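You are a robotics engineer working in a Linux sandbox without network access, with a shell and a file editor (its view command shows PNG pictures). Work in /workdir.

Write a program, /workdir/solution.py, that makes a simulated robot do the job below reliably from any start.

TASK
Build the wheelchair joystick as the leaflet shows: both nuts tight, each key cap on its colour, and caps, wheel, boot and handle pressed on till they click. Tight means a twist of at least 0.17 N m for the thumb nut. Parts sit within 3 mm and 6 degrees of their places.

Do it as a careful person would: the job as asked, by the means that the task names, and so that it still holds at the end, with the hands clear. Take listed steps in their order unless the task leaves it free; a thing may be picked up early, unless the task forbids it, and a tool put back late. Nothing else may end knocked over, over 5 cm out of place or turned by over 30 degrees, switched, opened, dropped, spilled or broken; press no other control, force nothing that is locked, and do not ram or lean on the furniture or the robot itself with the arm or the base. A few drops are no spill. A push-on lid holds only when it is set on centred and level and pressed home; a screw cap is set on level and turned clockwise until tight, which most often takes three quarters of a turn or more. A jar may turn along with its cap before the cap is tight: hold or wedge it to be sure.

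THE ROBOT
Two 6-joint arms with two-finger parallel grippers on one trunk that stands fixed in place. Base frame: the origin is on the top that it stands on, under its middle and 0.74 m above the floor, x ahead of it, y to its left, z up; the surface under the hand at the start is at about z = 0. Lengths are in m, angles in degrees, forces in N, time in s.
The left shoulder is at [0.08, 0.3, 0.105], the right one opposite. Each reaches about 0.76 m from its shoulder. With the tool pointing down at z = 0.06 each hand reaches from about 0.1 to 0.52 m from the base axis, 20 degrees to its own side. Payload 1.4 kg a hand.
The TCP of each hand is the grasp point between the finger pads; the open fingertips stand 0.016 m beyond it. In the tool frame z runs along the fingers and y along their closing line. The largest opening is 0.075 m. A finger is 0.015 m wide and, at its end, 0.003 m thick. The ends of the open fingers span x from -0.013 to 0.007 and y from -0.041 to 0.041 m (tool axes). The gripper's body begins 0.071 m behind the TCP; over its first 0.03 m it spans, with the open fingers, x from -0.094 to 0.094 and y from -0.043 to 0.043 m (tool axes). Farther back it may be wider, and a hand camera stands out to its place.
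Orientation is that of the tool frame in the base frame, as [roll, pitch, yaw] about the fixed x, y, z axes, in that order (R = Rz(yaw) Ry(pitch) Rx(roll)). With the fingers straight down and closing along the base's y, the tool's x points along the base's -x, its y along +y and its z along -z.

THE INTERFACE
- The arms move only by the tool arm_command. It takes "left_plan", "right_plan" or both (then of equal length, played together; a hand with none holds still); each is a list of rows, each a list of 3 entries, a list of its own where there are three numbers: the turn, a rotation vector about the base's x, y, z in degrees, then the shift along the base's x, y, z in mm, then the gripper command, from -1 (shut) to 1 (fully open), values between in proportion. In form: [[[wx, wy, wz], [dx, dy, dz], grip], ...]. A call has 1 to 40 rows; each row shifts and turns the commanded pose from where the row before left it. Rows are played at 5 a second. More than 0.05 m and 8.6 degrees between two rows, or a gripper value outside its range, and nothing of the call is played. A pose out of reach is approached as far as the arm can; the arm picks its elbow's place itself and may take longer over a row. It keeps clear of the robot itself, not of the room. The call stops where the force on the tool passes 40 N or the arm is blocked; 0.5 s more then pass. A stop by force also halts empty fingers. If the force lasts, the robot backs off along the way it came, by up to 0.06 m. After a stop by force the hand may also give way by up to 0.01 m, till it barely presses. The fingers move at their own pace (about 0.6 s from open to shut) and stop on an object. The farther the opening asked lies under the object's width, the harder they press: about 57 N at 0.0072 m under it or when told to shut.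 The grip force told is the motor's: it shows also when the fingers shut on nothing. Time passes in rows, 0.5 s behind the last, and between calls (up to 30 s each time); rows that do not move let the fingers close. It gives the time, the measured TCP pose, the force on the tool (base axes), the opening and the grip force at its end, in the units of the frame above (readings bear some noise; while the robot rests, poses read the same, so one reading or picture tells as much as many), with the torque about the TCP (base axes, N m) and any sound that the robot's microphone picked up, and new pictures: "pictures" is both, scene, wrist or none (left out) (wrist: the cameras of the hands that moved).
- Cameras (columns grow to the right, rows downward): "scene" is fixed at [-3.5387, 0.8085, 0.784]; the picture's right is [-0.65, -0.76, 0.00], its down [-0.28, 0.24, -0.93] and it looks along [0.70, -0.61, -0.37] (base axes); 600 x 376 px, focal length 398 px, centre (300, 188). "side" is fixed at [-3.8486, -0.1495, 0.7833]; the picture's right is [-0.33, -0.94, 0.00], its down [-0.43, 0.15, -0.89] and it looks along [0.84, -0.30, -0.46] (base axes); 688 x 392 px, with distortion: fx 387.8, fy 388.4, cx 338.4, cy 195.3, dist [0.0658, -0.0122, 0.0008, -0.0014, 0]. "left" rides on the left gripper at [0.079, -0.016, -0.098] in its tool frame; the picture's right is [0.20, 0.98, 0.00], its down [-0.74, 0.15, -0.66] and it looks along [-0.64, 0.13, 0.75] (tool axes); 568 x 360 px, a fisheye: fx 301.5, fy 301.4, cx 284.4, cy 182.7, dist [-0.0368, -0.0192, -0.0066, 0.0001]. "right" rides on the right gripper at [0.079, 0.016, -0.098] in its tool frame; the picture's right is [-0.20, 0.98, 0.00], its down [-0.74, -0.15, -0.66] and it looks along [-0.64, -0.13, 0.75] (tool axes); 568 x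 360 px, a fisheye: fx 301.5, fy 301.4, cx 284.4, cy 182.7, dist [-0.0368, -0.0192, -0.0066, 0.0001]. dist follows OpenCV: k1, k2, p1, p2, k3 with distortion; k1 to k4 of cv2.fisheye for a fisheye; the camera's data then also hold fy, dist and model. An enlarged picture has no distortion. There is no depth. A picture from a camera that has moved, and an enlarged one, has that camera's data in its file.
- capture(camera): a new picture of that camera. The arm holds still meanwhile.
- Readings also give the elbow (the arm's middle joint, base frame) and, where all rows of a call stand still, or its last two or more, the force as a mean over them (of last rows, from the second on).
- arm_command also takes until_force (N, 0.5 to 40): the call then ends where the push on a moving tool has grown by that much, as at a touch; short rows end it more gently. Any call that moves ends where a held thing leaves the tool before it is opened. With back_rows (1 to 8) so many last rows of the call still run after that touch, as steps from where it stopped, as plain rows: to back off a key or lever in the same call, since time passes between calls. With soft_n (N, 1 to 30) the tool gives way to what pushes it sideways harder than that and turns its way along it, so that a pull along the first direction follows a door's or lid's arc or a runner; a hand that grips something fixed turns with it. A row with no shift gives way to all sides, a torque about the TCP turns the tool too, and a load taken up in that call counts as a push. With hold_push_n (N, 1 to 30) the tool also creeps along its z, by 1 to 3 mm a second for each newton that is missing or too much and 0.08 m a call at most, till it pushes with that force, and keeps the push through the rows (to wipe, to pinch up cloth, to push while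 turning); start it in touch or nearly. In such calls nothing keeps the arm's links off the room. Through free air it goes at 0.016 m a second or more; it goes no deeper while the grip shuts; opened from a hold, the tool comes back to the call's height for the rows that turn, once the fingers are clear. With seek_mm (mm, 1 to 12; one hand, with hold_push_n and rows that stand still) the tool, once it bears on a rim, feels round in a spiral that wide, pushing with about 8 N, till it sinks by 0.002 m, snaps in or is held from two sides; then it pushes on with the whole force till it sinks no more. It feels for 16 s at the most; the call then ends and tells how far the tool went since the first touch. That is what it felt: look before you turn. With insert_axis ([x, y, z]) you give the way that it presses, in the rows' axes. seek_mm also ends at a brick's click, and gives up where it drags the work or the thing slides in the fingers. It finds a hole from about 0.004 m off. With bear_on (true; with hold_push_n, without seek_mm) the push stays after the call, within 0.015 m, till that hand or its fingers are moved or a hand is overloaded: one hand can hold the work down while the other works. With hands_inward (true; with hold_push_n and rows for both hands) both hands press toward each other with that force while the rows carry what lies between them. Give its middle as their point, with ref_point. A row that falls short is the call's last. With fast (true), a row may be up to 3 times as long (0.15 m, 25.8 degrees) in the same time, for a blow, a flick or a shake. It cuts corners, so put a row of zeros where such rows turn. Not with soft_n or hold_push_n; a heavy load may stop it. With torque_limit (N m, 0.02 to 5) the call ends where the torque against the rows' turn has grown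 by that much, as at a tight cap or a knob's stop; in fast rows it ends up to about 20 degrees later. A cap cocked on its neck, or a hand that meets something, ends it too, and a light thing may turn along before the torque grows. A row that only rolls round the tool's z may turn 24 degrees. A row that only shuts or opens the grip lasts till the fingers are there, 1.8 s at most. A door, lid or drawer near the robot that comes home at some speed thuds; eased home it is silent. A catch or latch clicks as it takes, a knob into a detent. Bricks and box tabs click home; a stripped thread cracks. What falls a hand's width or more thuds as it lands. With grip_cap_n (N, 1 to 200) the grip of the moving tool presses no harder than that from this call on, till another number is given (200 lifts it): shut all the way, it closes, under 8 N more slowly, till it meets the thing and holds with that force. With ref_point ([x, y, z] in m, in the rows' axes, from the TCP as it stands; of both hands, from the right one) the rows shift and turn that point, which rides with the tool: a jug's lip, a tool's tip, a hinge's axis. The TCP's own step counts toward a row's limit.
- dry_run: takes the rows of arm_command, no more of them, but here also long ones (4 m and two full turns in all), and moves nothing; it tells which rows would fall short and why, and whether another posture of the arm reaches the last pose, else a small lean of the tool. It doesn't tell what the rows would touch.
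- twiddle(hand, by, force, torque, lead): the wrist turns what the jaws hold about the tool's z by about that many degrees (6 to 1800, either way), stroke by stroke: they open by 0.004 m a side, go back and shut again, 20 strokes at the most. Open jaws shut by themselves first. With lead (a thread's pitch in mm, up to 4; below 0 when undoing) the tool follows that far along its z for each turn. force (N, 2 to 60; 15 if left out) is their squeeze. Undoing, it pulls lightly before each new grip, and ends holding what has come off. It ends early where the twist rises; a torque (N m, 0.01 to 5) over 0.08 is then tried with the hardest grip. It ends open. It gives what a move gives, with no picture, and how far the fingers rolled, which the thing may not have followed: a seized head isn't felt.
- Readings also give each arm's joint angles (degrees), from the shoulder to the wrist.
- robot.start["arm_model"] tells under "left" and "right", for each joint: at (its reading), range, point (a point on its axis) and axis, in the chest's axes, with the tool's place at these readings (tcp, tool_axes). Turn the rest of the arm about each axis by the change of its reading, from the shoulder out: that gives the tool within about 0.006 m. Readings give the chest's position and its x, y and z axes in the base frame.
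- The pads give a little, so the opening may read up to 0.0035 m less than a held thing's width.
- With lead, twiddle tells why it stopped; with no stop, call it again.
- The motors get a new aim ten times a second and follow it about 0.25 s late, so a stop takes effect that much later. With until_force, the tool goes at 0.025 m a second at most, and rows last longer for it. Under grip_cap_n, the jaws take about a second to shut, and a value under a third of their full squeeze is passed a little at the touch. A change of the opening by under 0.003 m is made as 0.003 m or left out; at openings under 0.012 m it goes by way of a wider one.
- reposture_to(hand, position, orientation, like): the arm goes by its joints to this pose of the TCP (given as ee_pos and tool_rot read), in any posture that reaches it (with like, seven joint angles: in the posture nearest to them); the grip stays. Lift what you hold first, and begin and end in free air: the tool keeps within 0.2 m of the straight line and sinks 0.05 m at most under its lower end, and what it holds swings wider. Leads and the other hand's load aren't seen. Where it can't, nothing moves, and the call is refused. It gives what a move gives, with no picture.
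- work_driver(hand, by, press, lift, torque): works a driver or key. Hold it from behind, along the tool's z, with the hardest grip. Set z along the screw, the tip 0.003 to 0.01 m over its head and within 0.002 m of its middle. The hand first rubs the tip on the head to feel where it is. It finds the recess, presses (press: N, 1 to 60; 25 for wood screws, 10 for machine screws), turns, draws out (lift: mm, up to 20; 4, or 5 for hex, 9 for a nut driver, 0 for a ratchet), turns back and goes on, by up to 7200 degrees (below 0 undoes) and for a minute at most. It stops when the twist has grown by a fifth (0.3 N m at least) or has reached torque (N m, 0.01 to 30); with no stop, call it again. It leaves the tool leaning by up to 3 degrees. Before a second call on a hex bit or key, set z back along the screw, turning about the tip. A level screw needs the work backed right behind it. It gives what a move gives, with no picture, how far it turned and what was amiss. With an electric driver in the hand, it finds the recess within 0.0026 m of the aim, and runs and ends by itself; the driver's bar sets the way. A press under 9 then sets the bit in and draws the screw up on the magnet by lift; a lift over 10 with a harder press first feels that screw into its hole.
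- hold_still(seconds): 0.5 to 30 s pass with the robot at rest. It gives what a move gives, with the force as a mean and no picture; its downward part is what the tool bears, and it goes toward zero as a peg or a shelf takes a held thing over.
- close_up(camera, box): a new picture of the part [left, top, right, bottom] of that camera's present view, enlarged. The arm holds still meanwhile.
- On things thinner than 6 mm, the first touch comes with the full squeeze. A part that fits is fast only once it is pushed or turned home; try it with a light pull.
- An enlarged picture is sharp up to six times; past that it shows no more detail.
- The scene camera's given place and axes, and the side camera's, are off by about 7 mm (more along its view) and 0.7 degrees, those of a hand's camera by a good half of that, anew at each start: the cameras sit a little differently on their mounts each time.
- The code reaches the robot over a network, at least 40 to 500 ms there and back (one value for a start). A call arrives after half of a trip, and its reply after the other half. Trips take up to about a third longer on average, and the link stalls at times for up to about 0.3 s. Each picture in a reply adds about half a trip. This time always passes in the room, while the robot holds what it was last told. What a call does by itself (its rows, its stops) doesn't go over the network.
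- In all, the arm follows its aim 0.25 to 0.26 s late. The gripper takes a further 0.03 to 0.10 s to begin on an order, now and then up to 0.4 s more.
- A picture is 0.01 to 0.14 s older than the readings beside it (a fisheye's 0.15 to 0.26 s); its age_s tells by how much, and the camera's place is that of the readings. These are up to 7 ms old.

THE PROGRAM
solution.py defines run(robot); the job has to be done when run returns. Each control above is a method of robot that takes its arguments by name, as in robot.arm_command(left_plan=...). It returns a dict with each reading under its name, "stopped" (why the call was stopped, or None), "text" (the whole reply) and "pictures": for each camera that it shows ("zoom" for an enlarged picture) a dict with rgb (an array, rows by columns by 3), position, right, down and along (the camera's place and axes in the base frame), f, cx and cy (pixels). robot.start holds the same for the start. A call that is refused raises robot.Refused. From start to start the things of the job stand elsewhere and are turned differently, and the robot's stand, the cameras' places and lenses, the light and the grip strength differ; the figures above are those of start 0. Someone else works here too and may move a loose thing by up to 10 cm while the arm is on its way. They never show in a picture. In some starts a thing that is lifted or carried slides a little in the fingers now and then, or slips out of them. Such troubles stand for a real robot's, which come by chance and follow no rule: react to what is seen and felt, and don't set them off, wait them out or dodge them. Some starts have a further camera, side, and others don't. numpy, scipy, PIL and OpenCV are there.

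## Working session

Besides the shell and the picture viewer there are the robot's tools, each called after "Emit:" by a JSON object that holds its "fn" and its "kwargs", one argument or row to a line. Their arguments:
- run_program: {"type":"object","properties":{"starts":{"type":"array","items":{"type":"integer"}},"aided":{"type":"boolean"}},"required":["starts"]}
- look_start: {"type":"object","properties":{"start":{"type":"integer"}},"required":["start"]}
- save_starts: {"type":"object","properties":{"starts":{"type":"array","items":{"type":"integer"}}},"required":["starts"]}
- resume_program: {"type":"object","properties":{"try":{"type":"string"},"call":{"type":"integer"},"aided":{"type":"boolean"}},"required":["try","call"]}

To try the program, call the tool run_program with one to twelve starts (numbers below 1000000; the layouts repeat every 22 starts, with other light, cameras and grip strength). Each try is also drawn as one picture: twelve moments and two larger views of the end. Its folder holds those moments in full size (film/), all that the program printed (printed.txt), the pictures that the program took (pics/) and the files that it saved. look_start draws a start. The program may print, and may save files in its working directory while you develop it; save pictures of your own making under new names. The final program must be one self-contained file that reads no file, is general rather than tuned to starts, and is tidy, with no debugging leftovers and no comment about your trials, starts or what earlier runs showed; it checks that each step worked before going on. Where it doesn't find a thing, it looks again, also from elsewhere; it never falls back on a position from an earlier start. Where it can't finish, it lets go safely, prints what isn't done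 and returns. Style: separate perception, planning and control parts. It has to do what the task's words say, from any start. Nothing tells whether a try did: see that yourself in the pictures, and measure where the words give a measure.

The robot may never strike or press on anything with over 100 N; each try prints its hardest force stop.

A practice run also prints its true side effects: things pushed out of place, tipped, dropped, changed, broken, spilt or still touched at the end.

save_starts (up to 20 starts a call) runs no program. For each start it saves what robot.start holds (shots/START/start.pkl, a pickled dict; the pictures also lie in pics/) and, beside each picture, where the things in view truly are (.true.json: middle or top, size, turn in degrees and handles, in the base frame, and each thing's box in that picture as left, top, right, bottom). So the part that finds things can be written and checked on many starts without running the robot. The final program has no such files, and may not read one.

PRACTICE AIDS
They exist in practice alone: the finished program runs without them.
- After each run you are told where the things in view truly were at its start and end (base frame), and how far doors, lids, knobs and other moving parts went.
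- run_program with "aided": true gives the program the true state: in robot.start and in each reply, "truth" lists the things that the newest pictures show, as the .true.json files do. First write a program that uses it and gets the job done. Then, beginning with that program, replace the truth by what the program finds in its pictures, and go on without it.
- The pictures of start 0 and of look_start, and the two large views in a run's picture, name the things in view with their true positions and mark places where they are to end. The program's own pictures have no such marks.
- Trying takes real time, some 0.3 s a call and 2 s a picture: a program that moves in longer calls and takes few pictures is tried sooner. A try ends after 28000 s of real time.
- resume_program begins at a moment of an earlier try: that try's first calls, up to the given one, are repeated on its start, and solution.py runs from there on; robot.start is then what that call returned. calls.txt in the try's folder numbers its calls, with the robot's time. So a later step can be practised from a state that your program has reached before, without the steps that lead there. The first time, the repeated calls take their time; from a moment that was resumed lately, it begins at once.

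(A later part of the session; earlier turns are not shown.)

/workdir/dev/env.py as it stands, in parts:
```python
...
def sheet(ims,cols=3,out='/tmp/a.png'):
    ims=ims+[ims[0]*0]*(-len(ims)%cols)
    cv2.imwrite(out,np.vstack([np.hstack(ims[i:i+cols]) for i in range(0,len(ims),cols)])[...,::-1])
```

Emit:
{"fn": "run_program", "kwargs": {
  "starts": [89,90,91,92,93,94,95,96,97,98,106,100],
  "aided": false
}}

```text
start 89: the program ran to its end; ended at 1906 s after 873 calls; force stops 0; side effects: none; picture: runs/054_start89/film.png
truly, at the start (base frame, m): joystick case middle [0.259, -0.133, 0.028], turned 10.0 degrees; stick unit middle [0.327, -0.038, 0.043], turned 76.0 degrees; joystick cover middle [0.291, 0.203, 0.01], turned 178.0 degrees; thumb nut middle [0.264, 0.093, 0.007], turned 131.0 degrees; thumb nut middle [0.382, -0.442, 0.007], turned 5.0 degrees; key cap middle [0.437, -0.317, 0.006], turned -53.0 degrees; key cap middle [0.353, 0.04, 0.006], turned 94.0 degrees; speed wheel middle [0.409, -0.112, 0.008], turned 61.0 degrees; stick handle middle [0.393, -0.028, 0.014], turned -179.0 degrees; calculator middle [0.64, 0.4, 0.01], turned -98.0 degrees; joystick leaflet middle [0.599, 0.025, 0.133], turned -94.0 degrees; ruler middle [0.66, -0.47, 0.002], turned -82.0 degrees
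truly, at the end (base frame, m): joystick case middle [0.276, -0.46, 0.028], turned -56.0 degrees; stick unit middle [0.292, -0.485, 0.047], turned -56.0 degrees; joystick cover middle [0.275, -0.46, 0.043], turned -56.0 degrees; thumb nut middle [0.319, -0.524, 0.05], turned -37.0 degrees; thumb nut middle [0.232, -0.397, 0.05], turned -60.0 degrees; key cap middle [0.284, -0.44, 0.05], turned -20.0 degrees; key cap middle [0.269, -0.45, 0.05], turned -77.0 degrees; key cap middle [0.254, -0.46, 0.05], turned 119.0 degrees; speed wheel middle [0.251, -0.425, 0.053], turned -17.0 degrees; rubber boot middle [0.292, -0.485, 0.057], turned 57.0 degrees; stick handle middle [0.292, -0.485, 0.099], turned 120.0 degrees; target ball middle [0.233, 0.792, 0.035], turned -90.0 degrees
Setback with the thumb nut: the cover is not where it was.
The joystick is built.

start 90: the program ran to its end; ended at 1948 s after 823 calls; force stops 0; side effects: none; picture: runs/054_start90/film.png
truly, at the start (base frame, m): joystick case middle [0.193, -0.2, 0.028], turned 72.0 degrees; stick unit middle [0.239, 0.143, 0.043], turned 21.0 degrees; circuit board middle [0.058, -0.117, 0.01], turned -137.0 degrees; joystick cover middle [0.25, -0.04, 0.01], turned -44.0 degrees; thumb nut middle [0.398, -0.272, 0.007], turned -173.0 degrees; thumb nut middle [0.315, -0.457, 0.007], turned -131.0 degrees; key cap middle [0.557, -0.36, 0.006], turned -164.0 degrees; key cap middle [0.409, -0.172, 0.006], turned 176.0 degrees; key cap middle [0.365, -0.144, 0.006], turned 96.0 degrees; speed wheel middle [0.316, -0.342, 0.008], turned -131.0 degrees; rubber boot middle [0.32, -0.256, 0.013], turned -92.0 degrees; stick handle middle [0.52, -0.294, 0.014], turned -152.0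 degrees; calculator middle [0.24, 0.382, 0.01], turned -53.0 degrees; joystick leaflet middle [0.533, -0.003, 0.133], turned -45.0 degrees
truly, at the end (base frame, m): joystick case middle [0.265, -0.508, 0.028], turned -49.0 degrees; stick unit middle [0.285, -0.53, 0.047], turned 41.0 degrees; circuit board middle [0.246, -0.485, 0.018], turned -49.0 degrees; joystick cover middle [0.266, -0.508, 0.043], turned -49.0 degrees; thumb nut middle [0.215, -0.45, 0.05], turned 120.0 degrees; thumb nut middle [0.316, -0.566, 0.05], turned 153.0 degrees; key cap middle [0.272, -0.487, 0.05], turned 149.0 degrees; key cap middle [0.258, -0.499, 0.05], turned -167.0 degrees; key cap middle [0.245, -0.51, 0.05], turned 108.0 degrees; speed wheel middle [0.238, -0.475, 0.053], turned -167.0 degrees; rubber boot middle [0.286, -0.53, 0.057], turned -156.0 degrees; stick handle middle [0.285, -0.53, 0.099], turned 133.0 degrees; calculator middle [0.24, 0.382, 0.01], turned -53.0 degrees
The joystick is built.

start 91: the program ran to its end; ended at 1880 s after 877 calls; force stops 0; side effects: none; picture: runs/054_start91/film.png
truly, at the start (base frame, m): joystick case middle [0.171, -0.207, 0.028], turned -89.0 degrees; stick unit middle [0.354, -0.334, 0.043], turned -40.0 degrees; circuit board middle [0.28, -0.164, 0.01], turned 127.0 degrees; joystick cover middle [0.37, 0.092, 0.01], turned -101.0 degrees; thumb nut middle [0.312, -0.075, 0.007], turned -149.0 degrees; thumb nut middle [0.377, -0.391, 0.007], turned -2.0 degrees; key cap middle [0.379, -0.24, 0.006], turned 95.0 degrees; key cap middle [0.256, -0.259, 0.006], turned -75.0 degrees; speed wheel middle [0.355, -0.134, 0.008], turned 124.0 degrees; rubber boot middle [0.391, -0.072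, 0.013], turned -137.0 degrees; joystick leaflet middle [0.563, -0.101, 0.133], turned -90.0 degrees; calculator middle [0.64, 0.3, 0.01], turned -98.0 degrees; ruler middle [0.66, -0.57, 0.002], turned -82.0 degrees; target ball middle [0.233, 0.692, 0.035], turned -90.0 degrees
truly, at the end (base frame, m): joystick case middle [0.321, -0.467, 0.028], turned -38.0 degrees; stick unit middle [0.344, -0.484, 0.047], turned -38.0 degrees; joystick cover middle [0.321, -0.466, 0.043], turned -38.0 degrees; thumb nut middle [0.26, -0.42, 0.05], turned 105.0 degrees; thumb nut middle [0.382, -0.513, 0.05], turned -31.0 degrees; key cap middle [0.322, -0.444, 0.05], turned 136.0 degrees; key cap middle [0.311, -0.458, 0.05], turned -41.0 degrees; key cap middle [0.3, -0.473, 0.05], turned 134.0 degrees; speed wheel middle [0.286, -0.439, 0.053], turned 56.0 degrees; rubber boot middle [0.344, -0.484, 0.057], turned 129.0 degrees; stick handle middle [0.344, -0.484, 0.099], turned 138.0 degrees; target ball middle [0.233, 0.692, 0.035], turned -90.0 degrees; target ball middle [0.157, 0.736, 0.035], turned -90.0 degrees; target ball middle [0.233, 0.78, 0.035], turned -90.0 degrees; ball holder middle [0.195, 0.78, 0.006], turned -90.0 degrees
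Setback with the stick unit: the case is not where it was.
Setback with the stick unit: the case is not where it was.
The joystick is built.

start 92: the program ran to its end; ended at 1799 s after 850 calls; force stops 0; side effects: none; picture: runs/054_start92/film.png
truly, at the start (base frame, m): joystick case middle [0.258, -0.181, 0.028], turned 91.0 degrees; stick unit middle [0.178, -0.142, 0.043], turned -56.0 degrees; circuit board middle [0.279, -0.02, 0.01], turned 92.0 degrees; joystick cover middle [0.401, 0.015, 0.01], turned 116.0 degrees; thumb nut middle [0.246, -0.617, 0.007], turned -23.0 degrees; thumb nut middle [0.409, -0.207, 0.007], turned -67.0 degrees; key cap middle [0.442, -0.432, 0.006], turned -169.0 degrees; key cap middle [0.341, -0.216, 0.006], turned 44.0 degrees; key cap middle [0.214, -0.479, 0.006], turned -132.0 degrees; speed wheel middle [0.427, -0.387, 0.008], turned -72.0 degrees; rubber boot middle [0.369, -0.297, 0.013], turned 28.0 degrees; joystick leaflet middle [0.584, -0.163, 0.133], turned -88.0 degrees; calculator middle [0.64, 0.2, 0.01], turned -98.0 degrees; target ball middle [0.233, 0.592, 0.035], turned -90.0 degrees; cone holder middle [0.355, 0.69, 0.011], turned -90.0 degrees; target ball middle [0.157, 0.636, 0.035], turned -90.0 degrees
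truly, at the end (base frame, m): joystick case middle [0.295, -0.114, 0.028], turned 40.0 degrees; stick unit middle [0.317, -0.095, 0.047], turned -50.0 degrees; circuit board middle [0.271, -0.135, 0.018], turned 40.0 degrees; joystick cover middle [0.295, -0.114, 0.043], turned 40.0 degrees; thumb nut middle [0.354, -0.064, 0.05], turned 61.0 degrees; thumb nut middle [0.237, -0.164, 0.05], turned -70.0 degrees; key cap middle [0.274, -0.108, 0.05], turned -21.0 degrees; key cap middle [0.286, -0.122, 0.05], turned 161.0 degrees; key cap middle [0.297, -0.136, 0.05], turned 48.0 degrees; speed wheel middle [0.262, -0.142, 0.053], turned 6.0 degrees; rubber boot middle [0.317, -0.095, 0.057], turned 72.0 degrees; stick handle middle [0.317, -0.095, 0.099], turned -44.0 degrees; target ball middle [0.233, 0.592, 0.035], turned -90.0 degrees; target ball middle [0.157, 0.636, 0.035], turned -90.0 degrees; target ball middle [0.233, 0.68, 0.035], turned -90.0 degrees; ball holder middle [0.195, 0.68, 0.006], turned -90.0 degrees
Setback with the handle: the handle slipped out of the fingers.
The joystick is built.

start 93: the program ran to its end; ended at 1920 s after 915 calls; force stops 0; side effects: none; picture: runs/054_start93/film.png
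truly, at the start (base frame, m): joystick case middle [0.272, -0.135, 0.028], turned 76.0 degrees; circuit board middle [0.091, -0.155, 0.01], turned 145.0 degrees; joystick cover middle [0.191, -0.047, 0.01], turned -138.0 degrees; key cap middle [0.297, -0.296, 0.006], turned 6.0 degrees; key cap middle [0.472, -0.195, 0.006], turned 82.0 degrees; key cap middle [0.401, -0.24, 0.006], turned -93.0 degrees; speed wheel middle [0.244, -0.339, 0.008], turned -26.0 degrees; rubber boot middle [0.267, -0.396, 0.013], turned -151.0 degrees; stick handle middle [0.442, -0.332, 0.014], turned 103.0 degrees; calculator middle [0.24, 0.382, 0.01], turned -53.0 degrees; joystick leaflet middle [0.461, 0.051, 0.133], turned -58.0 degrees
truly, at the end (base frame, m): joystick case middle [0.283, -0.148, 0.028], turned 33.0 degrees; stick unit middle [0.308, -0.132, 0.047], turned 123.0 degrees; circuit board middle [0.256, -0.165, 0.018], turned 32.0 degrees; joystick cover middle [0.283, -0.148, 0.043], turned 33.0 degrees; thumb nut middle [0.348, -0.106, 0.05], turned -41.0 degrees; thumb nut middle [0.218, -0.189, 0.05], turned -83.0 degrees; key cap middle [0.263, -0.139, 0.05], turned 133.0 degrees; key cap middle [0.273, -0.154, 0.05], turned -108.0 degrees; key cap middle [0.283, -0.17, 0.05], turned 27.0 degrees; speed wheel middle [0.247, -0.171, 0.053], turned 2.0 degrees; rubber boot middle [0.308, -0.132, 0.057], turned -114.0 degrees; stick handle middle [0.308, -0.132, 0.099], turned -154.0 degrees; calculator middle [0.24, 0.382, 0.01], turned -53.0 degrees; joystick leaflet middle [0.461, 0.051, 0.133], turned -58.0 degrees
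The joystick is built.

start 94: the program ran to its end; ended at 1654 s after 777 calls; force stops 0; side effects: none; picture: runs/054_start94/film.png
truly, at the start (base frame, m): joystick case middle [0.373, -0.135, 0.028], turned 44.0 degrees; stick unit middle [0.347, -0.048, 0.043], turned -36.0 degrees; circuit board middle [0.098, -0.081, 0.01], turned -46.0 degrees; joystick cover middle [0.152, 0.062, 0.01], turned -50.0 degrees; thumb nut middle [0.61, -0.164, 0.007], turned 178.0 degrees; key cap middle [0.484, -0.318, 0.006], turned 90.0 degrees; key cap middle [0.26, -0.439, 0.006], turned 114.0 degrees; speed wheel middle [0.37, -0.368, 0.008], turned -106.0 degrees; rubber boot middle [0.261, -0.248, 0.013], turned 24.0 degrees; stick handle middle [0.441, -0.163, 0.014], turned 128.0 degrees; calculator middle [0.24, 0.382, 0.01], turned -53.0 degrees; joystick leaflet middle [0.486, 0.078, 0.133], turned -45.0 degrees
truly, at the end (base frame, m): joystick case middle [0.271, -0.516, 0.028], turned -41.0 degrees; stick unit middle [0.294, -0.535, 0.047], turned -41.0 degrees; circuit board middle [0.247, -0.495, 0.018], turned -42.0 degrees; joystick cover middle [0.271, -0.515, 0.043], turned -40.0 degrees; thumb nut middle [0.33, -0.566, 0.05], turned 60.0 degrees; thumb nut middle [0.213, -0.466, 0.05], turned -90.0 degrees; key cap middle [0.274, -0.494, 0.05], turned 149.0 degrees; key cap middle [0.262, -0.507, 0.05], turned -67.0 degrees; key cap middle [0.25, -0.521, 0.05], turned 123.0 degrees; speed wheel middle [0.238, -0.487, 0.053], turned -133.0 degrees; rubber boot middle [0.294, -0.535, 0.057], turned -34.0 degrees; stick handle middle [0.294, -0.535, 0.099], turned 139.0 degrees; calculator middle [0.24, 0.382,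 0.01], turned -53.0 degrees; joystick leaflet middle [0.486, 0.078, 0.133], turned -45.0 degrees
The joystick is built.

start 95: the program ran to its end; ended at 1509 s after 744 calls; force stops 0; side effects: none; picture: runs/054_start95/film.png
truly, at the start (base frame, m): joystick case middle [0.263, -0.191, 0.028], turned -44.0 degrees; stick unit middle [0.333, -0.138, 0.043], turned 125.0 degrees; circuit board middle [0.232, -0.366, 0.01], turned -41.0 degrees; joystick cover middle [0.148, 0.028, 0.01], turned 142.0 degrees; thumb nut middle [0.269, -0.067, 0.007], turned -107.0 degrees; thumb nut middle [0.435, -0.204, 0.007], turned 27.0 degrees; key cap middle [0.327, -0.3, 0.006], turned 16.0 degrees; key cap middle [0.441, -0.331, 0.006], turned 60.0 degrees; key cap middle [0.39, -0.235, 0.006], turned -57.0 degrees; speed wheel middle [0.346, -0.358, 0.008], turned -69.0 degrees; rubber boot middle [0.63, -0.267, 0.013], turned 127.0 degrees; stick handle middle [0.425, -0.267, 0.014], turned 57.0 degrees; calculator middle [0.24, 0.382, 0.01], turned -53.0 degrees; joystick leaflet middle [0.456, 0.076, 0.133], turned -41.0 degrees
truly, at the end (base frame, m): joystick case middle [0.288, -0.501, 0.028], turned -31.0 degrees; stick unit middle [0.314, -0.516, 0.047], turned 59.0 degrees; circuit board middle [0.262, -0.485, 0.018], turned -31.0 degrees; joystick cover middle [0.288, -0.5, 0.043], turned -31.0 degrees; thumb nut middle [0.222, -0.461, 0.05], turned 154.0 degrees; thumb nut middle [0.354, -0.541, 0.05], turned -67.0 degrees; key cap middle [0.287, -0.479, 0.05], turned 88.0 degrees; key cap middle [0.278, -0.494, 0.05], turned 119.0 degrees; speed wheel middle [0.251, -0.478, 0.053], turned -81.0 degrees; rubber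 boot middle [0.314, -0.516, 0.057], turned 89.0 degrees; stick handle middle [0.314, -0.516, 0.099], turned 156.0 degrees; calculator middle [0.24, 0.382, 0.01], turned -53.0 degrees; joystick leaflet middle [0.456, 0.076, 0.133], turned -41.0 degrees
The joystick is built.

start 96: the program ran to its end; ended at 1600 s after 783 calls; force stops 0; side effects: none; picture: runs/054_start96/film.png
truly, at the start (base frame, m): joystick case middle [0.19, -0.096, 0.028], turned 11.0 degrees; stick unit middle [0.379, -0.319, 0.043], turned 122.0 degrees; joystick cover middle [0.356, 0.051, 0.01], turned -82.0 degrees; thumb nut middle [0.196, -0.388, 0.007], turned -104.0 degrees; key cap middle [0.327, -0.292, 0.006], turned 41.0 degrees; key cap middle [0.422, -0.193, 0.006], turned -133.0 degrees; rubber boot middle [0.302, -0.455, 0.013], turned 144.0 degrees; stick handle middle [0.261, -0.633, 0.014], turned -81.0 degrees; joystick leaflet middle [0.585, -0.26, 0.133], turned -79.0 degrees; calculator middle [0.64, 0.2, 0.01], turned -98.0 degrees; target ball middle [0.233, 0.592, 0.035], turned -90.0 degrees; cone holder middle [0.355, 0.69, 0.011], turned -90.0 degrees; target ball middle [0.157, 0.636, 0.035], turned -90.0 degrees; target ball middle [0.233, 0.68, 0.035], turned -90.0 degrees; ball holder middle [0.195, 0.68, 0.006], turned -90.0 degrees
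truly, at the end (base frame, m): joystick case middle [0.333, -0.37, 0.028], turned -31.0 degrees; stick unit middle [0.358, -0.386, 0.047], turned 59.0 degrees; joystick cover middle [0.332, -0.37, 0.043], turned -31.0 degrees; thumb nut middle [0.267, -0.33, 0.05], turned -27.0 degrees; thumb nut middle [0.398, -0.41, 0.05], turned -115.0 degrees; key cap middle [0.331, -0.348, 0.05], turned 52.0 degrees; key cap middle [0.322, -0.364, 0.05], turned -164.0 degrees; key cap middle [0.312, -0.379, 0.05], turned -128.0 degrees; speed wheel middle [0.295, -0.348, 0.053], turned 62.0 degrees; rubber boot middle [0.358, -0.386, 0.057], turned -179.0 degrees; stick handle middle [0.358, -0.386, 0.099], turned 162.0 degrees; target ball middle [0.233, 0.592, 0.035], turned -90.0 degrees; target ball middle [0.157, 0.636, 0.035], turned -90.0 degrees; target ball middle [0.233, 0.68, 0.035], turned -90.0 degrees; ball holder middle [0.195, 0.68, 0.006], turned -90.0 degrees; joystick leaflet middle [0.585, -0.26, 0.133], turned -79.0 degrees
The joystick is built.

start 97: the program ran to its end; ended at 1837 s after 873 calls; force stops 0; side effects: none; picture: runs/054_start97/film.png
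truly, at the start (base frame, m): joystick case middle [0.356, -0.21, 0.028], turned -49.0 degrees; circuit board middle [0.358, -0.056, 0.01], turned -143.0 degrees; joystick cover middle [0.239, 0.023, 0.01], turned 123.0 degrees; thumb nut middle [0.559, -0.333, 0.007], turned 116.0 degrees; key cap middle [0.245, -0.275, 0.006], turned 140.0 degrees; speed wheel middle [0.421, -0.378, 0.008], turned -140.0 degrees; rubber boot middle [0.187, -0.347, 0.013], turned 124.0 degrees; stick handle middle [0.495, -0.393, 0.014], turned -46.0 degrees; calculator middle [0.24, 0.382, 0.01], turned -53.0 degrees; joystick leaflet middle [0.536, 0.024, 0.133], turned -33.0 degrees
truly, at the end (base frame, m): joystick case middle [0.326, -0.152, 0.028], turned 20.0 degrees; stick unit middle [0.355, -0.141, 0.047], turned 20.0 degrees; circuit board middle [0.297, -0.162, 0.018], turned 21.0 degrees; joystick cover middle [0.327, -0.151, 0.043], turned 20.0 degrees; thumb nut middle [0.254, -0.178, 0.05], turned -52.0 degrees; thumb nut middle [0.399, -0.125, 0.05], turned 118.0 degrees; key cap middle [0.309, -0.139, 0.05], turned -122.0 degrees; key cap middle [0.316, -0.155, 0.05], turned -120.0 degrees; key cap middle [0.322, -0.172, 0.05], turned -3.0 degrees; speed wheel middle [0.287, -0.166, 0.053], turned -116.0 degrees; rubber boot middle [0.355, -0.141, 0.057], turned -149.0 degrees; stick handle middle [0.355, -0.141, 0.099], turned -162.0 degrees; calculator middle [0.24, 0.382, 0.01], turned -53.0 degrees
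Setback with the thumb nut: the thumb nut is not where it was.
The joystick is built.

start 98: the program ran to its end; ended at 1672 s after 836 calls; force stops 0; side effects: none; picture: runs/054_start98/film.png
truly, at the start (base frame, m): joystick case middle [0.24, -0.334, 0.028], turned -36.0 degrees; stick unit middle [0.357, -0.137, 0.043], turned 131.0 degrees; circuit board middle [0.082, -0.066, 0.01], turned -38.0 degrees; joystick cover middle [0.205, 0.057, 0.01], turned 76.0 degrees; thumb nut middle [0.624, -0.34, 0.007], turned 21.0 degrees; key cap middle [0.529, -0.383, 0.006], turned -25.0 degrees; key cap middle [0.451, -0.206, 0.006], turned 37.0 degrees; speed wheel middle [0.309, -0.249, 0.008], turned -71.0 degrees; rubber boot middle [0.271, -0.529, 0.013], turned 2.0 degrees; stick handle middle [0.388, -0.276, 0.014], turned 29.0 degrees; calculator middle [0.24, 0.311, 0.01], turned -53.0 degrees; joystick leaflet middle [0.548, -0.058, 0.133], turned -49.0 degrees
truly, at the end (base frame, m): joystick case middle [0.312, -0.407, 0.028], turned -20.0 degrees; stick unit middle [0.34, -0.417, 0.047], turned 71.0 degrees; circuit board middle [0.282, -0.397, 0.018], turned -20.0 degrees; joystick cover middle [0.311, -0.407, 0.043], turned -20.0 degrees; thumb nut middle [0.384, -0.433, 0.05], turned -15.0 degrees; thumb nut middle [0.239, -0.381, 0.05], turned 99.0 degrees; key cap middle [0.306, -0.386, 0.05], turned 156.0 degrees; key cap middle [0.3, -0.403, 0.05], turned -100.0 degrees; key cap middle [0.294, -0.42, 0.05], turned 127.0 degrees; speed wheel middle [0.271, -0.392, 0.053], turned -105.0 degrees; rubber boot middle [0.34, -0.417, 0.057], turned 21.0 degrees; stick handle middle [0.34, -0.417, 0.099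], turned 157.0 degrees; calculator middle [0.24, 0.311, 0.01], turned -53.0 degrees
Setback with the speed wheel: the speed wheel is not where it was.
The joystick is built.

start 106: the program ran to its end; ended at 1910 s after 843 calls; force stops 0; side effects: none; picture: runs/054_start106/film.png
truly, at the start (base frame, m): joystick case middle [0.238, 0.188, 0.028], turned 0.0 degrees; stick unit middle [0.366, 0.153, 0.043], turned 60.0 degrees; circuit board middle [0.244, 0.299, 0.01], turned 117.0 degrees; joystick cover middle [0.261, 0.515, 0.01], turned -101.0 degrees; thumb nut middle [0.388, 0.038, 0.007], turned -43.0 degrees; thumb nut middle [0.255, -0.132, 0.007], turned -9.0 degrees; key cap middle [0.319, 0.062, 0.006], turned -128.0 degrees; key cap middle [0.367, -0.065, 0.006], turned 82.0 degrees; speed wheel middle [0.345, 0.018, 0.008], turned 179.0 degrees; rubber boot middle [0.432, -0.16, 0.013], turned -43.0 degrees; stick handle middle [0.075, -0.069, 0.014], turned 26.0 degrees; joystick leaflet middle [0.56, 0.125, 0.133], turned -91.0 degrees; ruler middle [0.66, -0.27, 0.002], turned -82.0 degrees; calculator middle [0.64, 0.6, 0.01], turned -98.0 degrees
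truly, at the end (base frame, m): joystick case middle [0.333, -0.286, 0.028], turned 0.0 degrees; stick unit middle [0.363, -0.287, 0.047], turned -90.0 degrees; circuit board middle [0.302, -0.286, 0.018], turned 0.0 degrees; joystick cover middle [0.333, -0.286, 0.043], turned 0.0 degrees; thumb nut middle [0.41, -0.286, 0.05], turned -8.0 degrees; thumb nut middle [0.256, -0.287, 0.05], turned -82.0 degrees; key cap middle [0.321, -0.268, 0.05], turned -99.0 degrees; key cap middle [0.321, -0.286, 0.05], turned -136.0 degrees; key cap middle [0.321, -0.304, 0.05], turned 135.0 degrees; speed wheel middle [0.29, -0.287, 0.053], turned 128.0 degrees; rubber boot middle [0.363, -0.286, 0.057], turned -34.0 degrees; stick handle middle [0.363, -0.287, 0.099], turned -148.0 degrees
Setback with the circuit board: the circuit board is not where it was.
The joystick is built.

start 100: the program ran to its end; ended at 1899 s after 897 calls; force stops 0; side effects: none; picture: runs/054_start100/film.png
truly, at the start (base frame, m): joystick case middle [0.128, 0.15, 0.028], turned 7.0 degrees; stick unit middle [0.151, 0.307, 0.043], turned -30.0 degrees; circuit board middle [0.307, 0.199, 0.01], turned 2.0 degrees; joystick cover middle [0.313, 0.408, 0.01], turned -27.0 degrees; thumb nut middle [0.316, 0.259, 0.007], turned 132.0 degrees; thumb nut middle [0.166, -0.059, 0.007], turned -116.0 degrees; key cap middle [0.267, 0.105, 0.006], turned 133.0 degrees; key cap middle [0.376, 0.272, 0.006], turned 165.0 degrees; key cap middle [0.318, -0.1, 0.006], turned -69.0 degrees; speed wheel middle [0.418, -0.113, 0.008], turned 35.0 degrees; rubber boot middle [0.419, 0.207, 0.013], turned 147.0 degrees; stick handle middle [0.245, -0.19, 0.014], turned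 -169.0 degrees; joystick leaflet middle [0.603, 0.16, 0.133], turned -79.0 degrees; ruler middle [0.66, -0.27, 0.002], turned -82.0 degrees; calculator middle [0.64, 0.6, 0.01], turned -98.0 degrees
truly, at the end (base frame, m): joystick case middle [0.361, -0.305, 0.028], turned -1.0 degrees; stick unit middle [0.39, -0.306, 0.047], turned -91.0 degrees; circuit board middle [0.329, -0.304, 0.018], turned -2.0 degrees; joystick cover middle [0.36, -0.306, 0.043], turned -1.0 degrees; thumb nut middle [0.438, -0.307, 0.05], turned -18.0 degrees; thumb nut middle [0.284, -0.304, 0.05], turned 151.0 degrees; key cap middle [0.349, -0.287, 0.05], turned 105.0 degrees; key cap middle [0.348, -0.305, 0.05], turned 121.0 degrees; key cap middle [0.348, -0.323, 0.05], turned -17.0 degrees; speed wheel middle [0.317, -0.305, 0.053], turned 3.0 degrees; rubber boot middle [0.39, -0.306, 0.057], turned 46.0 degrees; stick handle middle [0.39, -0.306, 0.099], turned 180.0 degrees
The joystick is built.
```

```bash
cd /workdir && ls runs/054_start95 runs/054_start95/film | head -40; ls runs/054_start95/pics | tail -8; head -30 runs/054_start95/calls.txt; tail -5 runs/054_start95/calls.txt; cat runs/054_start95/printed.txt
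```

```text
runs/054_start95:
calls.txt
film
film.png
pics
printed.txt
solution.py

runs/054_start95/film:
00_0s.png
01_40s.png
02_93s.png
03_142s.png
04_244s.png
05_348s.png
06_484s.png
07_677s.png
08_936s.png
09_1106s.png
10_1294s.png
11_1509s.png
777_right.json
777_right.png
778_zoom.json
778_zoom.png
781_right.json
781_right.png
797_right.json
797_right.png
1 2.8 s arm_command
2 3.0 s dry_run
3 7.4 s arm_command
4 7.4 s capture
5 7.7 s dry_run
6 12.5 s arm_command
7 12.5 s capture
8 12.7 s dry_run
9 15.7 s arm_command
10 15.8 s capture
11 15.9 s dry_run
12 21.5 s arm_command
13 21.6 s capture
14 21.8 s dry_run
15 26.0 s arm_command
16 26.1 s capture
17 26.3 s dry_run
18 29.9 s arm_command
19 29.9 s capture
20 30.1 s dry_run
21 35.1 s arm_command
22 35.2 s capture
23 35.5 s dry_run
24 40.2 s arm_command
25 40.3 s capture
26 40.5 s dry_run
27 43.5 s arm_command
28 43.6 s capture
29 44.2 s dry_run
30 51.6 s arm_command
740 1503.8 s arm_command
741 1503.9 s capture
742 1505.6 s arm_command
743 1505.7 s dry_run
744 1508.7 s arm_command
The joystick is built.
```

View /workdir/runs/054_start95/film.png

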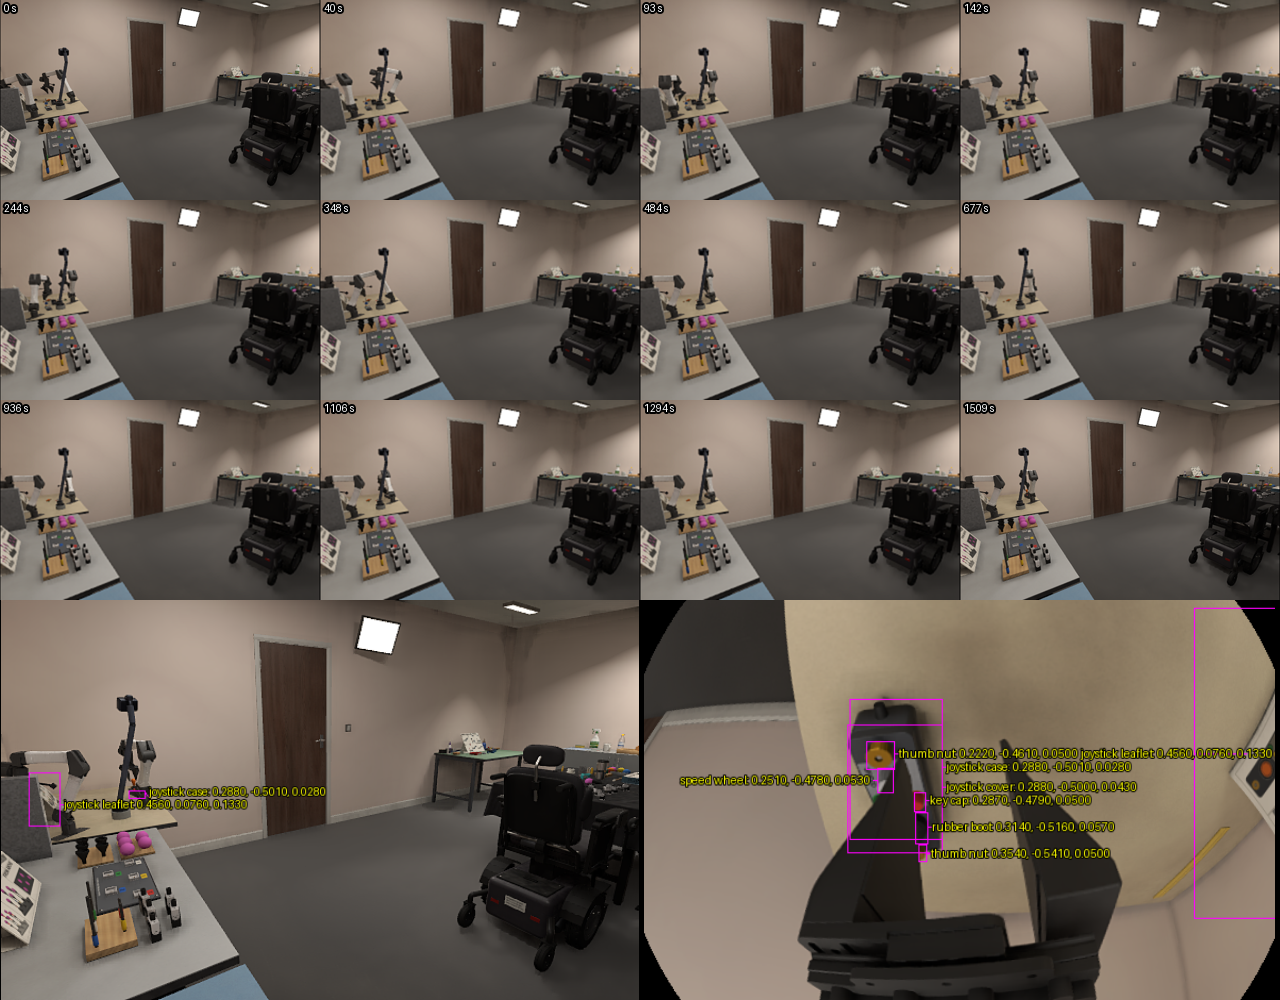

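```bash
cd /workdir && cat > /tmp/mont.py <<'EOF'
import cv2,glob,numpy as np,sys
tiles=[]
for s in [89,90,91,92,93,94,95,96,97,98,106,100]:
    fs=sorted(glob.glob(f'runs/054_start{s}/pics/*_right.png'),key=lambda f:int(f.split('/')[-1].split('_')[0]))
    im=cv2.imread(fs[-1]); h,w=im.shape[:2]
    im=im[20:300,150:450]; im=cv2.resize(im,None,fx=1.5,fy=1.5,interpolation=cv2.INTER_CUBIC)
    cv2.putText(im,str(s),(5,25),0,0.8,(0,255,255),2); tiles.append(im)
cv2.imwrite('/tmp/end054.png',np.vstack([np.hstack(tiles[i:i+4]) for i in (0,4,8)]))
EOF
python3 /tmp/mont.py
```

```text
(no output)
```

View /tmp/end054.png

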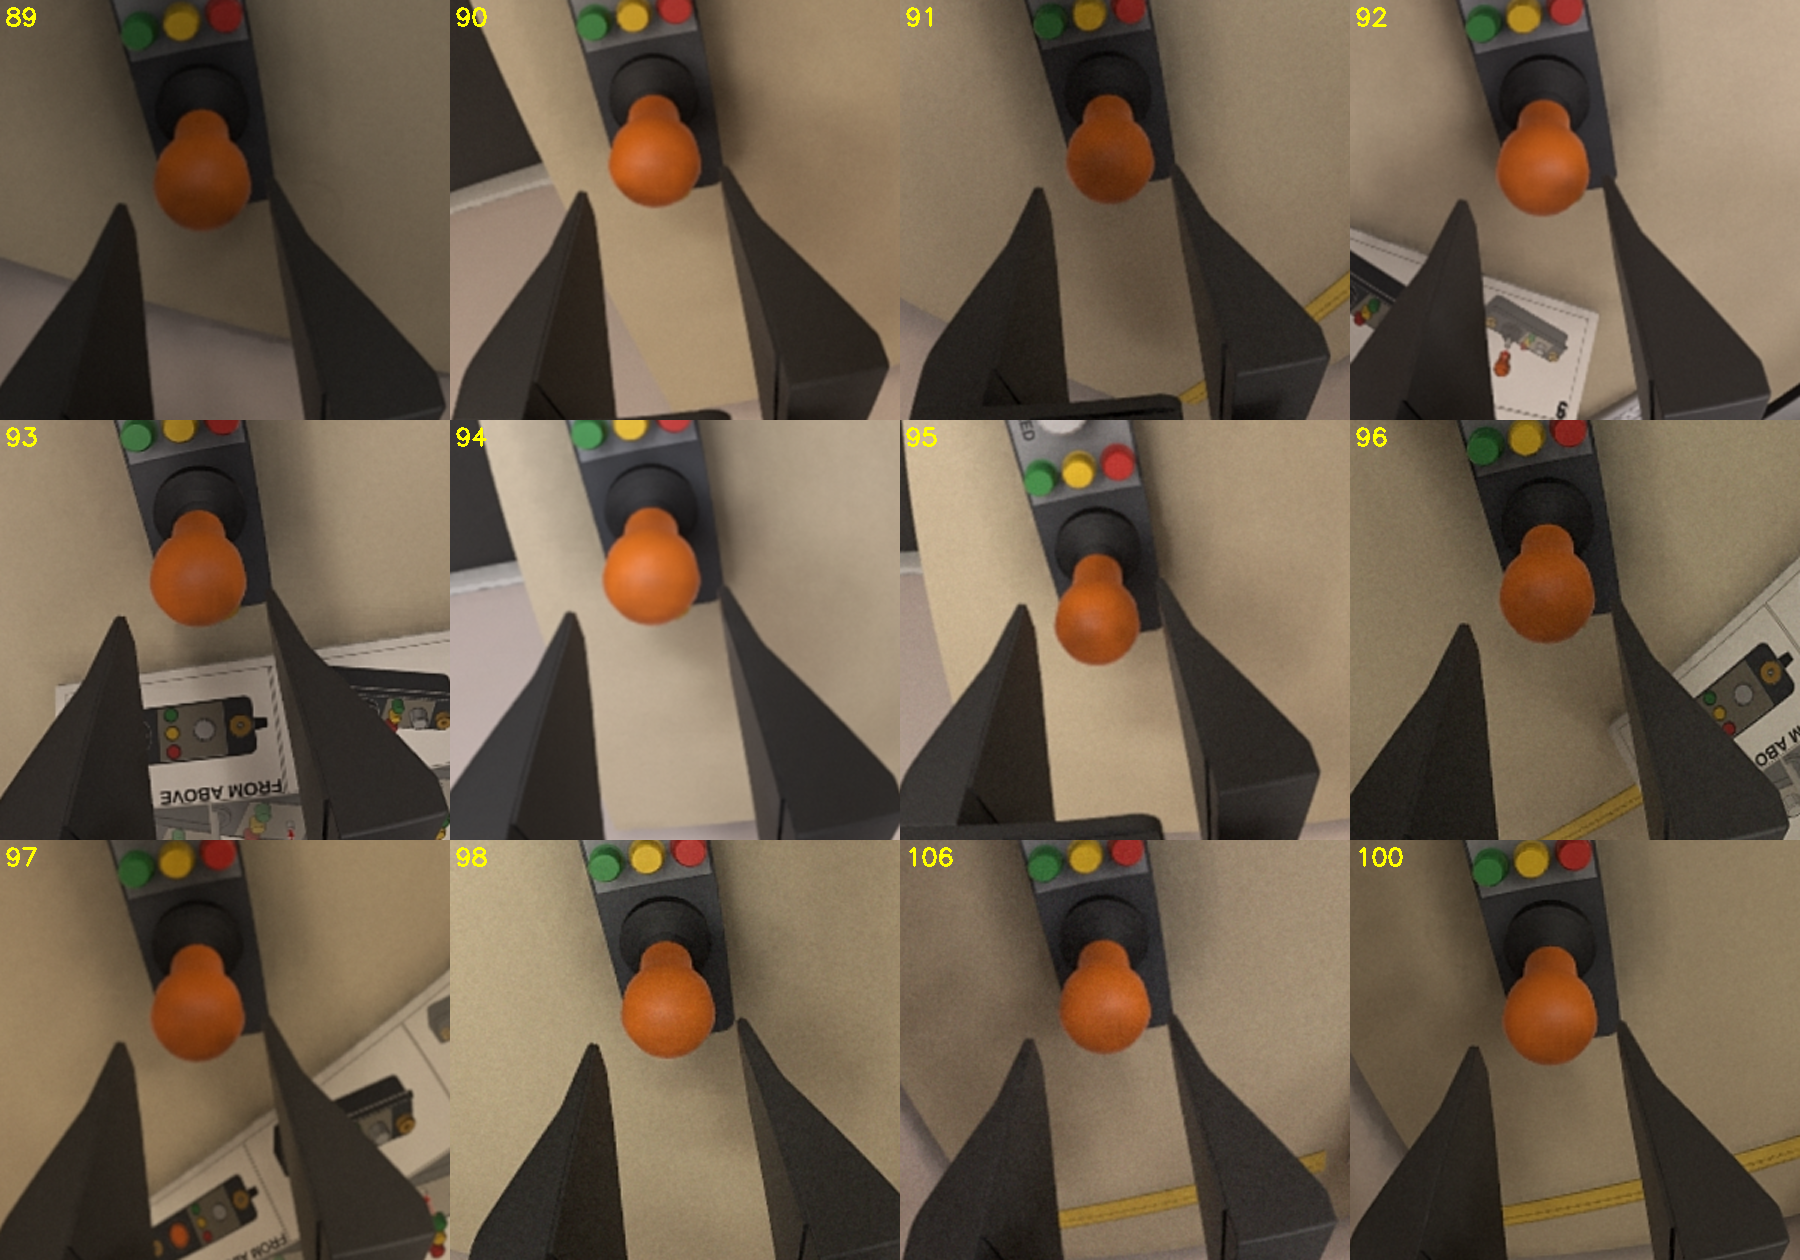

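```bash
cd /workdir && cat > /tmp/sheet.py <<'EOF'
import cv2,glob,numpy as np,sys
run=sys.argv[1]; a,b=int(sys.argv[2]),int(sys.argv[3]); cols=int(sys.argv[4]) if len(sys.argv)>4 else 7
fs=sorted(glob.glob(f'runs/{run}/pics/*_right.png')+glob.glob(f'runs/{run}/pics/*_left.png'),key=lambda f:int(f.split('/')[-1].split('_')[0]))
print(len(fs))
fs=fs[a:b]; tiles=[]
W=1800//cols
for i,f in enumerate(fs):
    im=cv2.imread(f); im=cv2.resize(im,(W,W*360//568),interpolation=cv2.INTER_AREA)
    cv2.putText(im,f"{a+i}:"+f.split('/')[-1][:-4],(3,14),0,0.45,(0,255,255),1); tiles.append(im)
while len(tiles)%cols: tiles.append(np.zeros_like(tiles[0]))
cv2.imwrite('/tmp/sheet.png',np.vstack([np.hstack(tiles[i:i+cols]) for i in range(0,len(tiles),cols)]))
EOF
python3 /tmp/sheet.py 054_start91 14 70; ls runs/054_start91/pics | wc -l
```

```text
124
368
```

View /tmp/sheet.png

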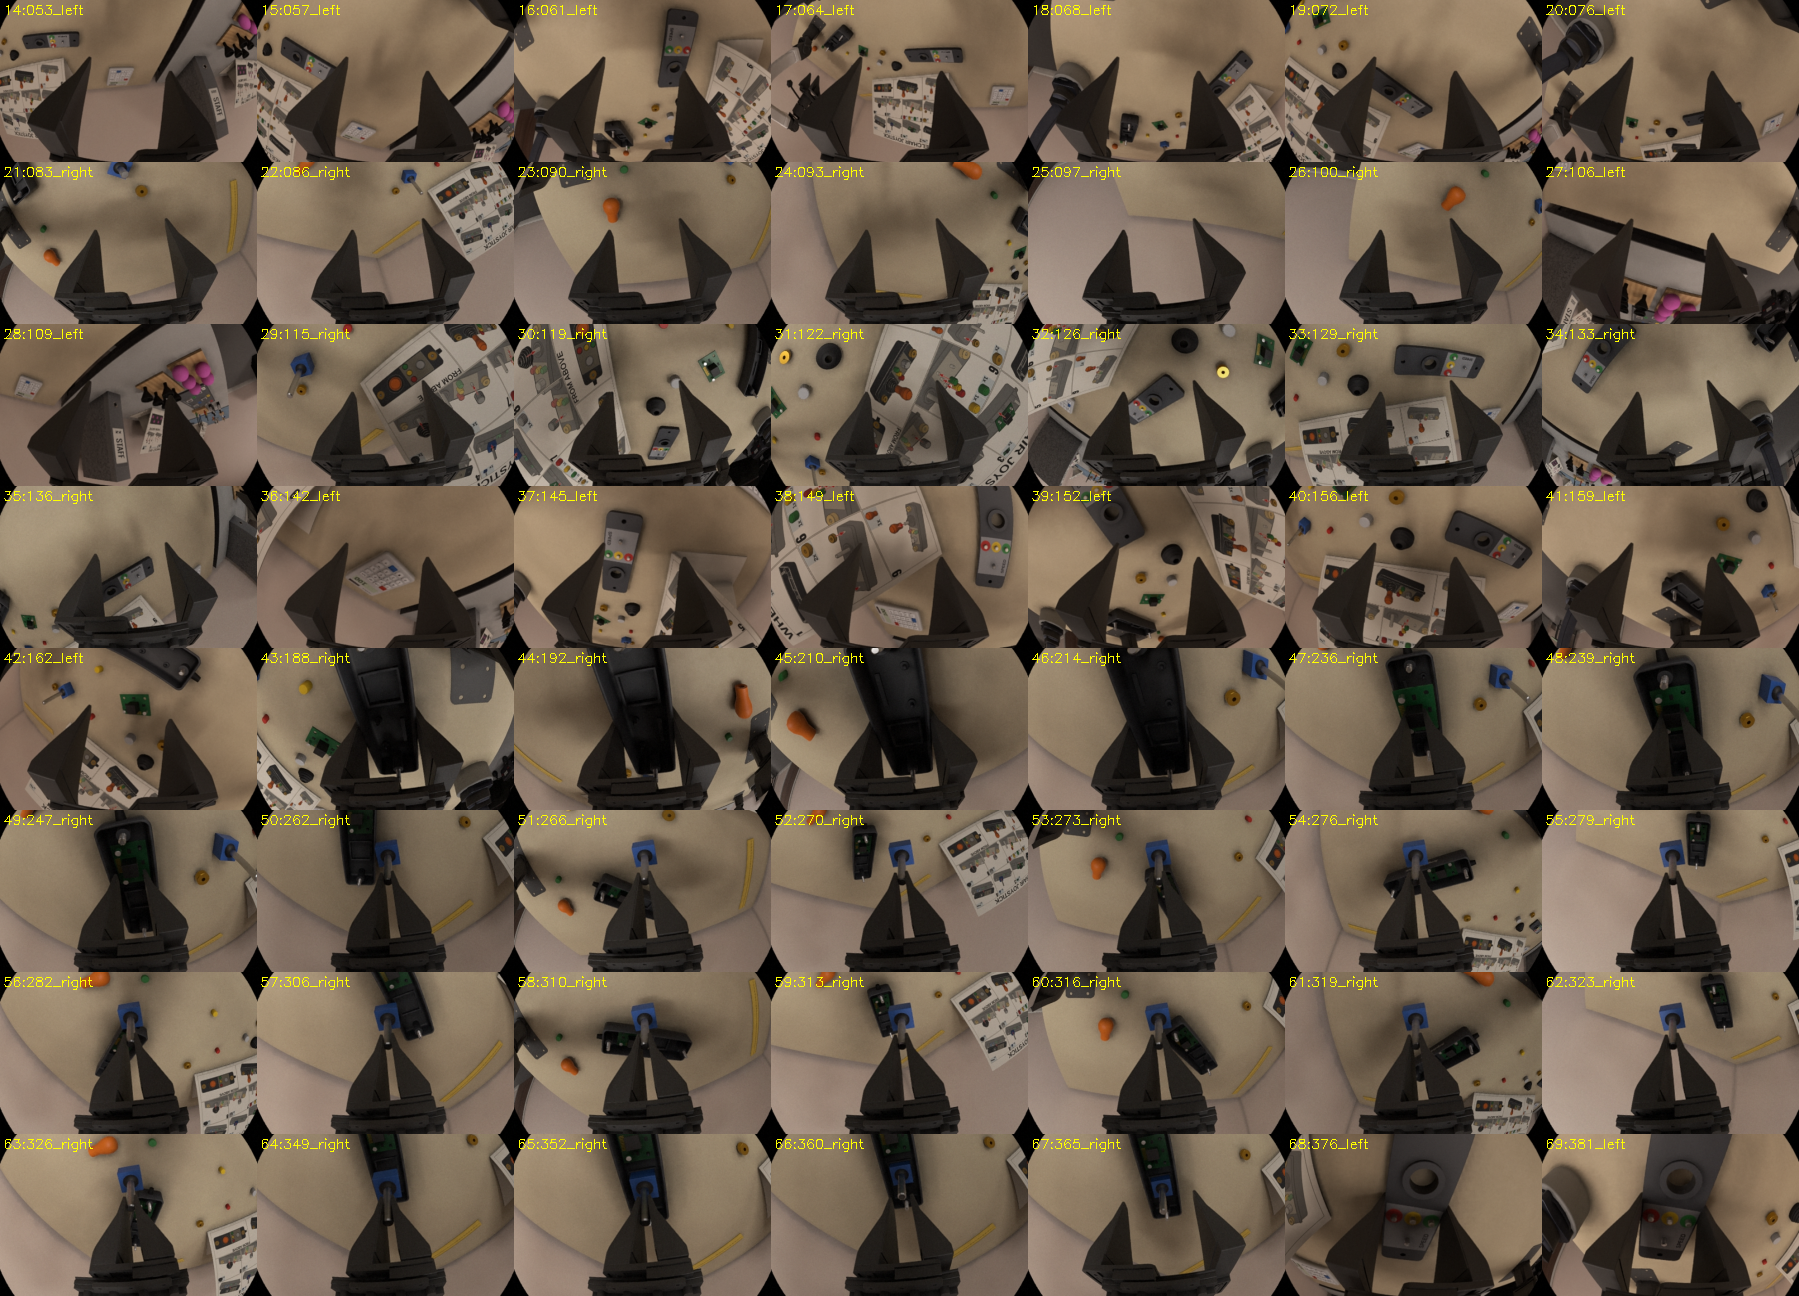

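```bash
cd /workdir && python3 /tmp/sheet.py 054_start89 36 106 && cp /tmp/sheet.png /tmp/s89.png
```

```text
117
```

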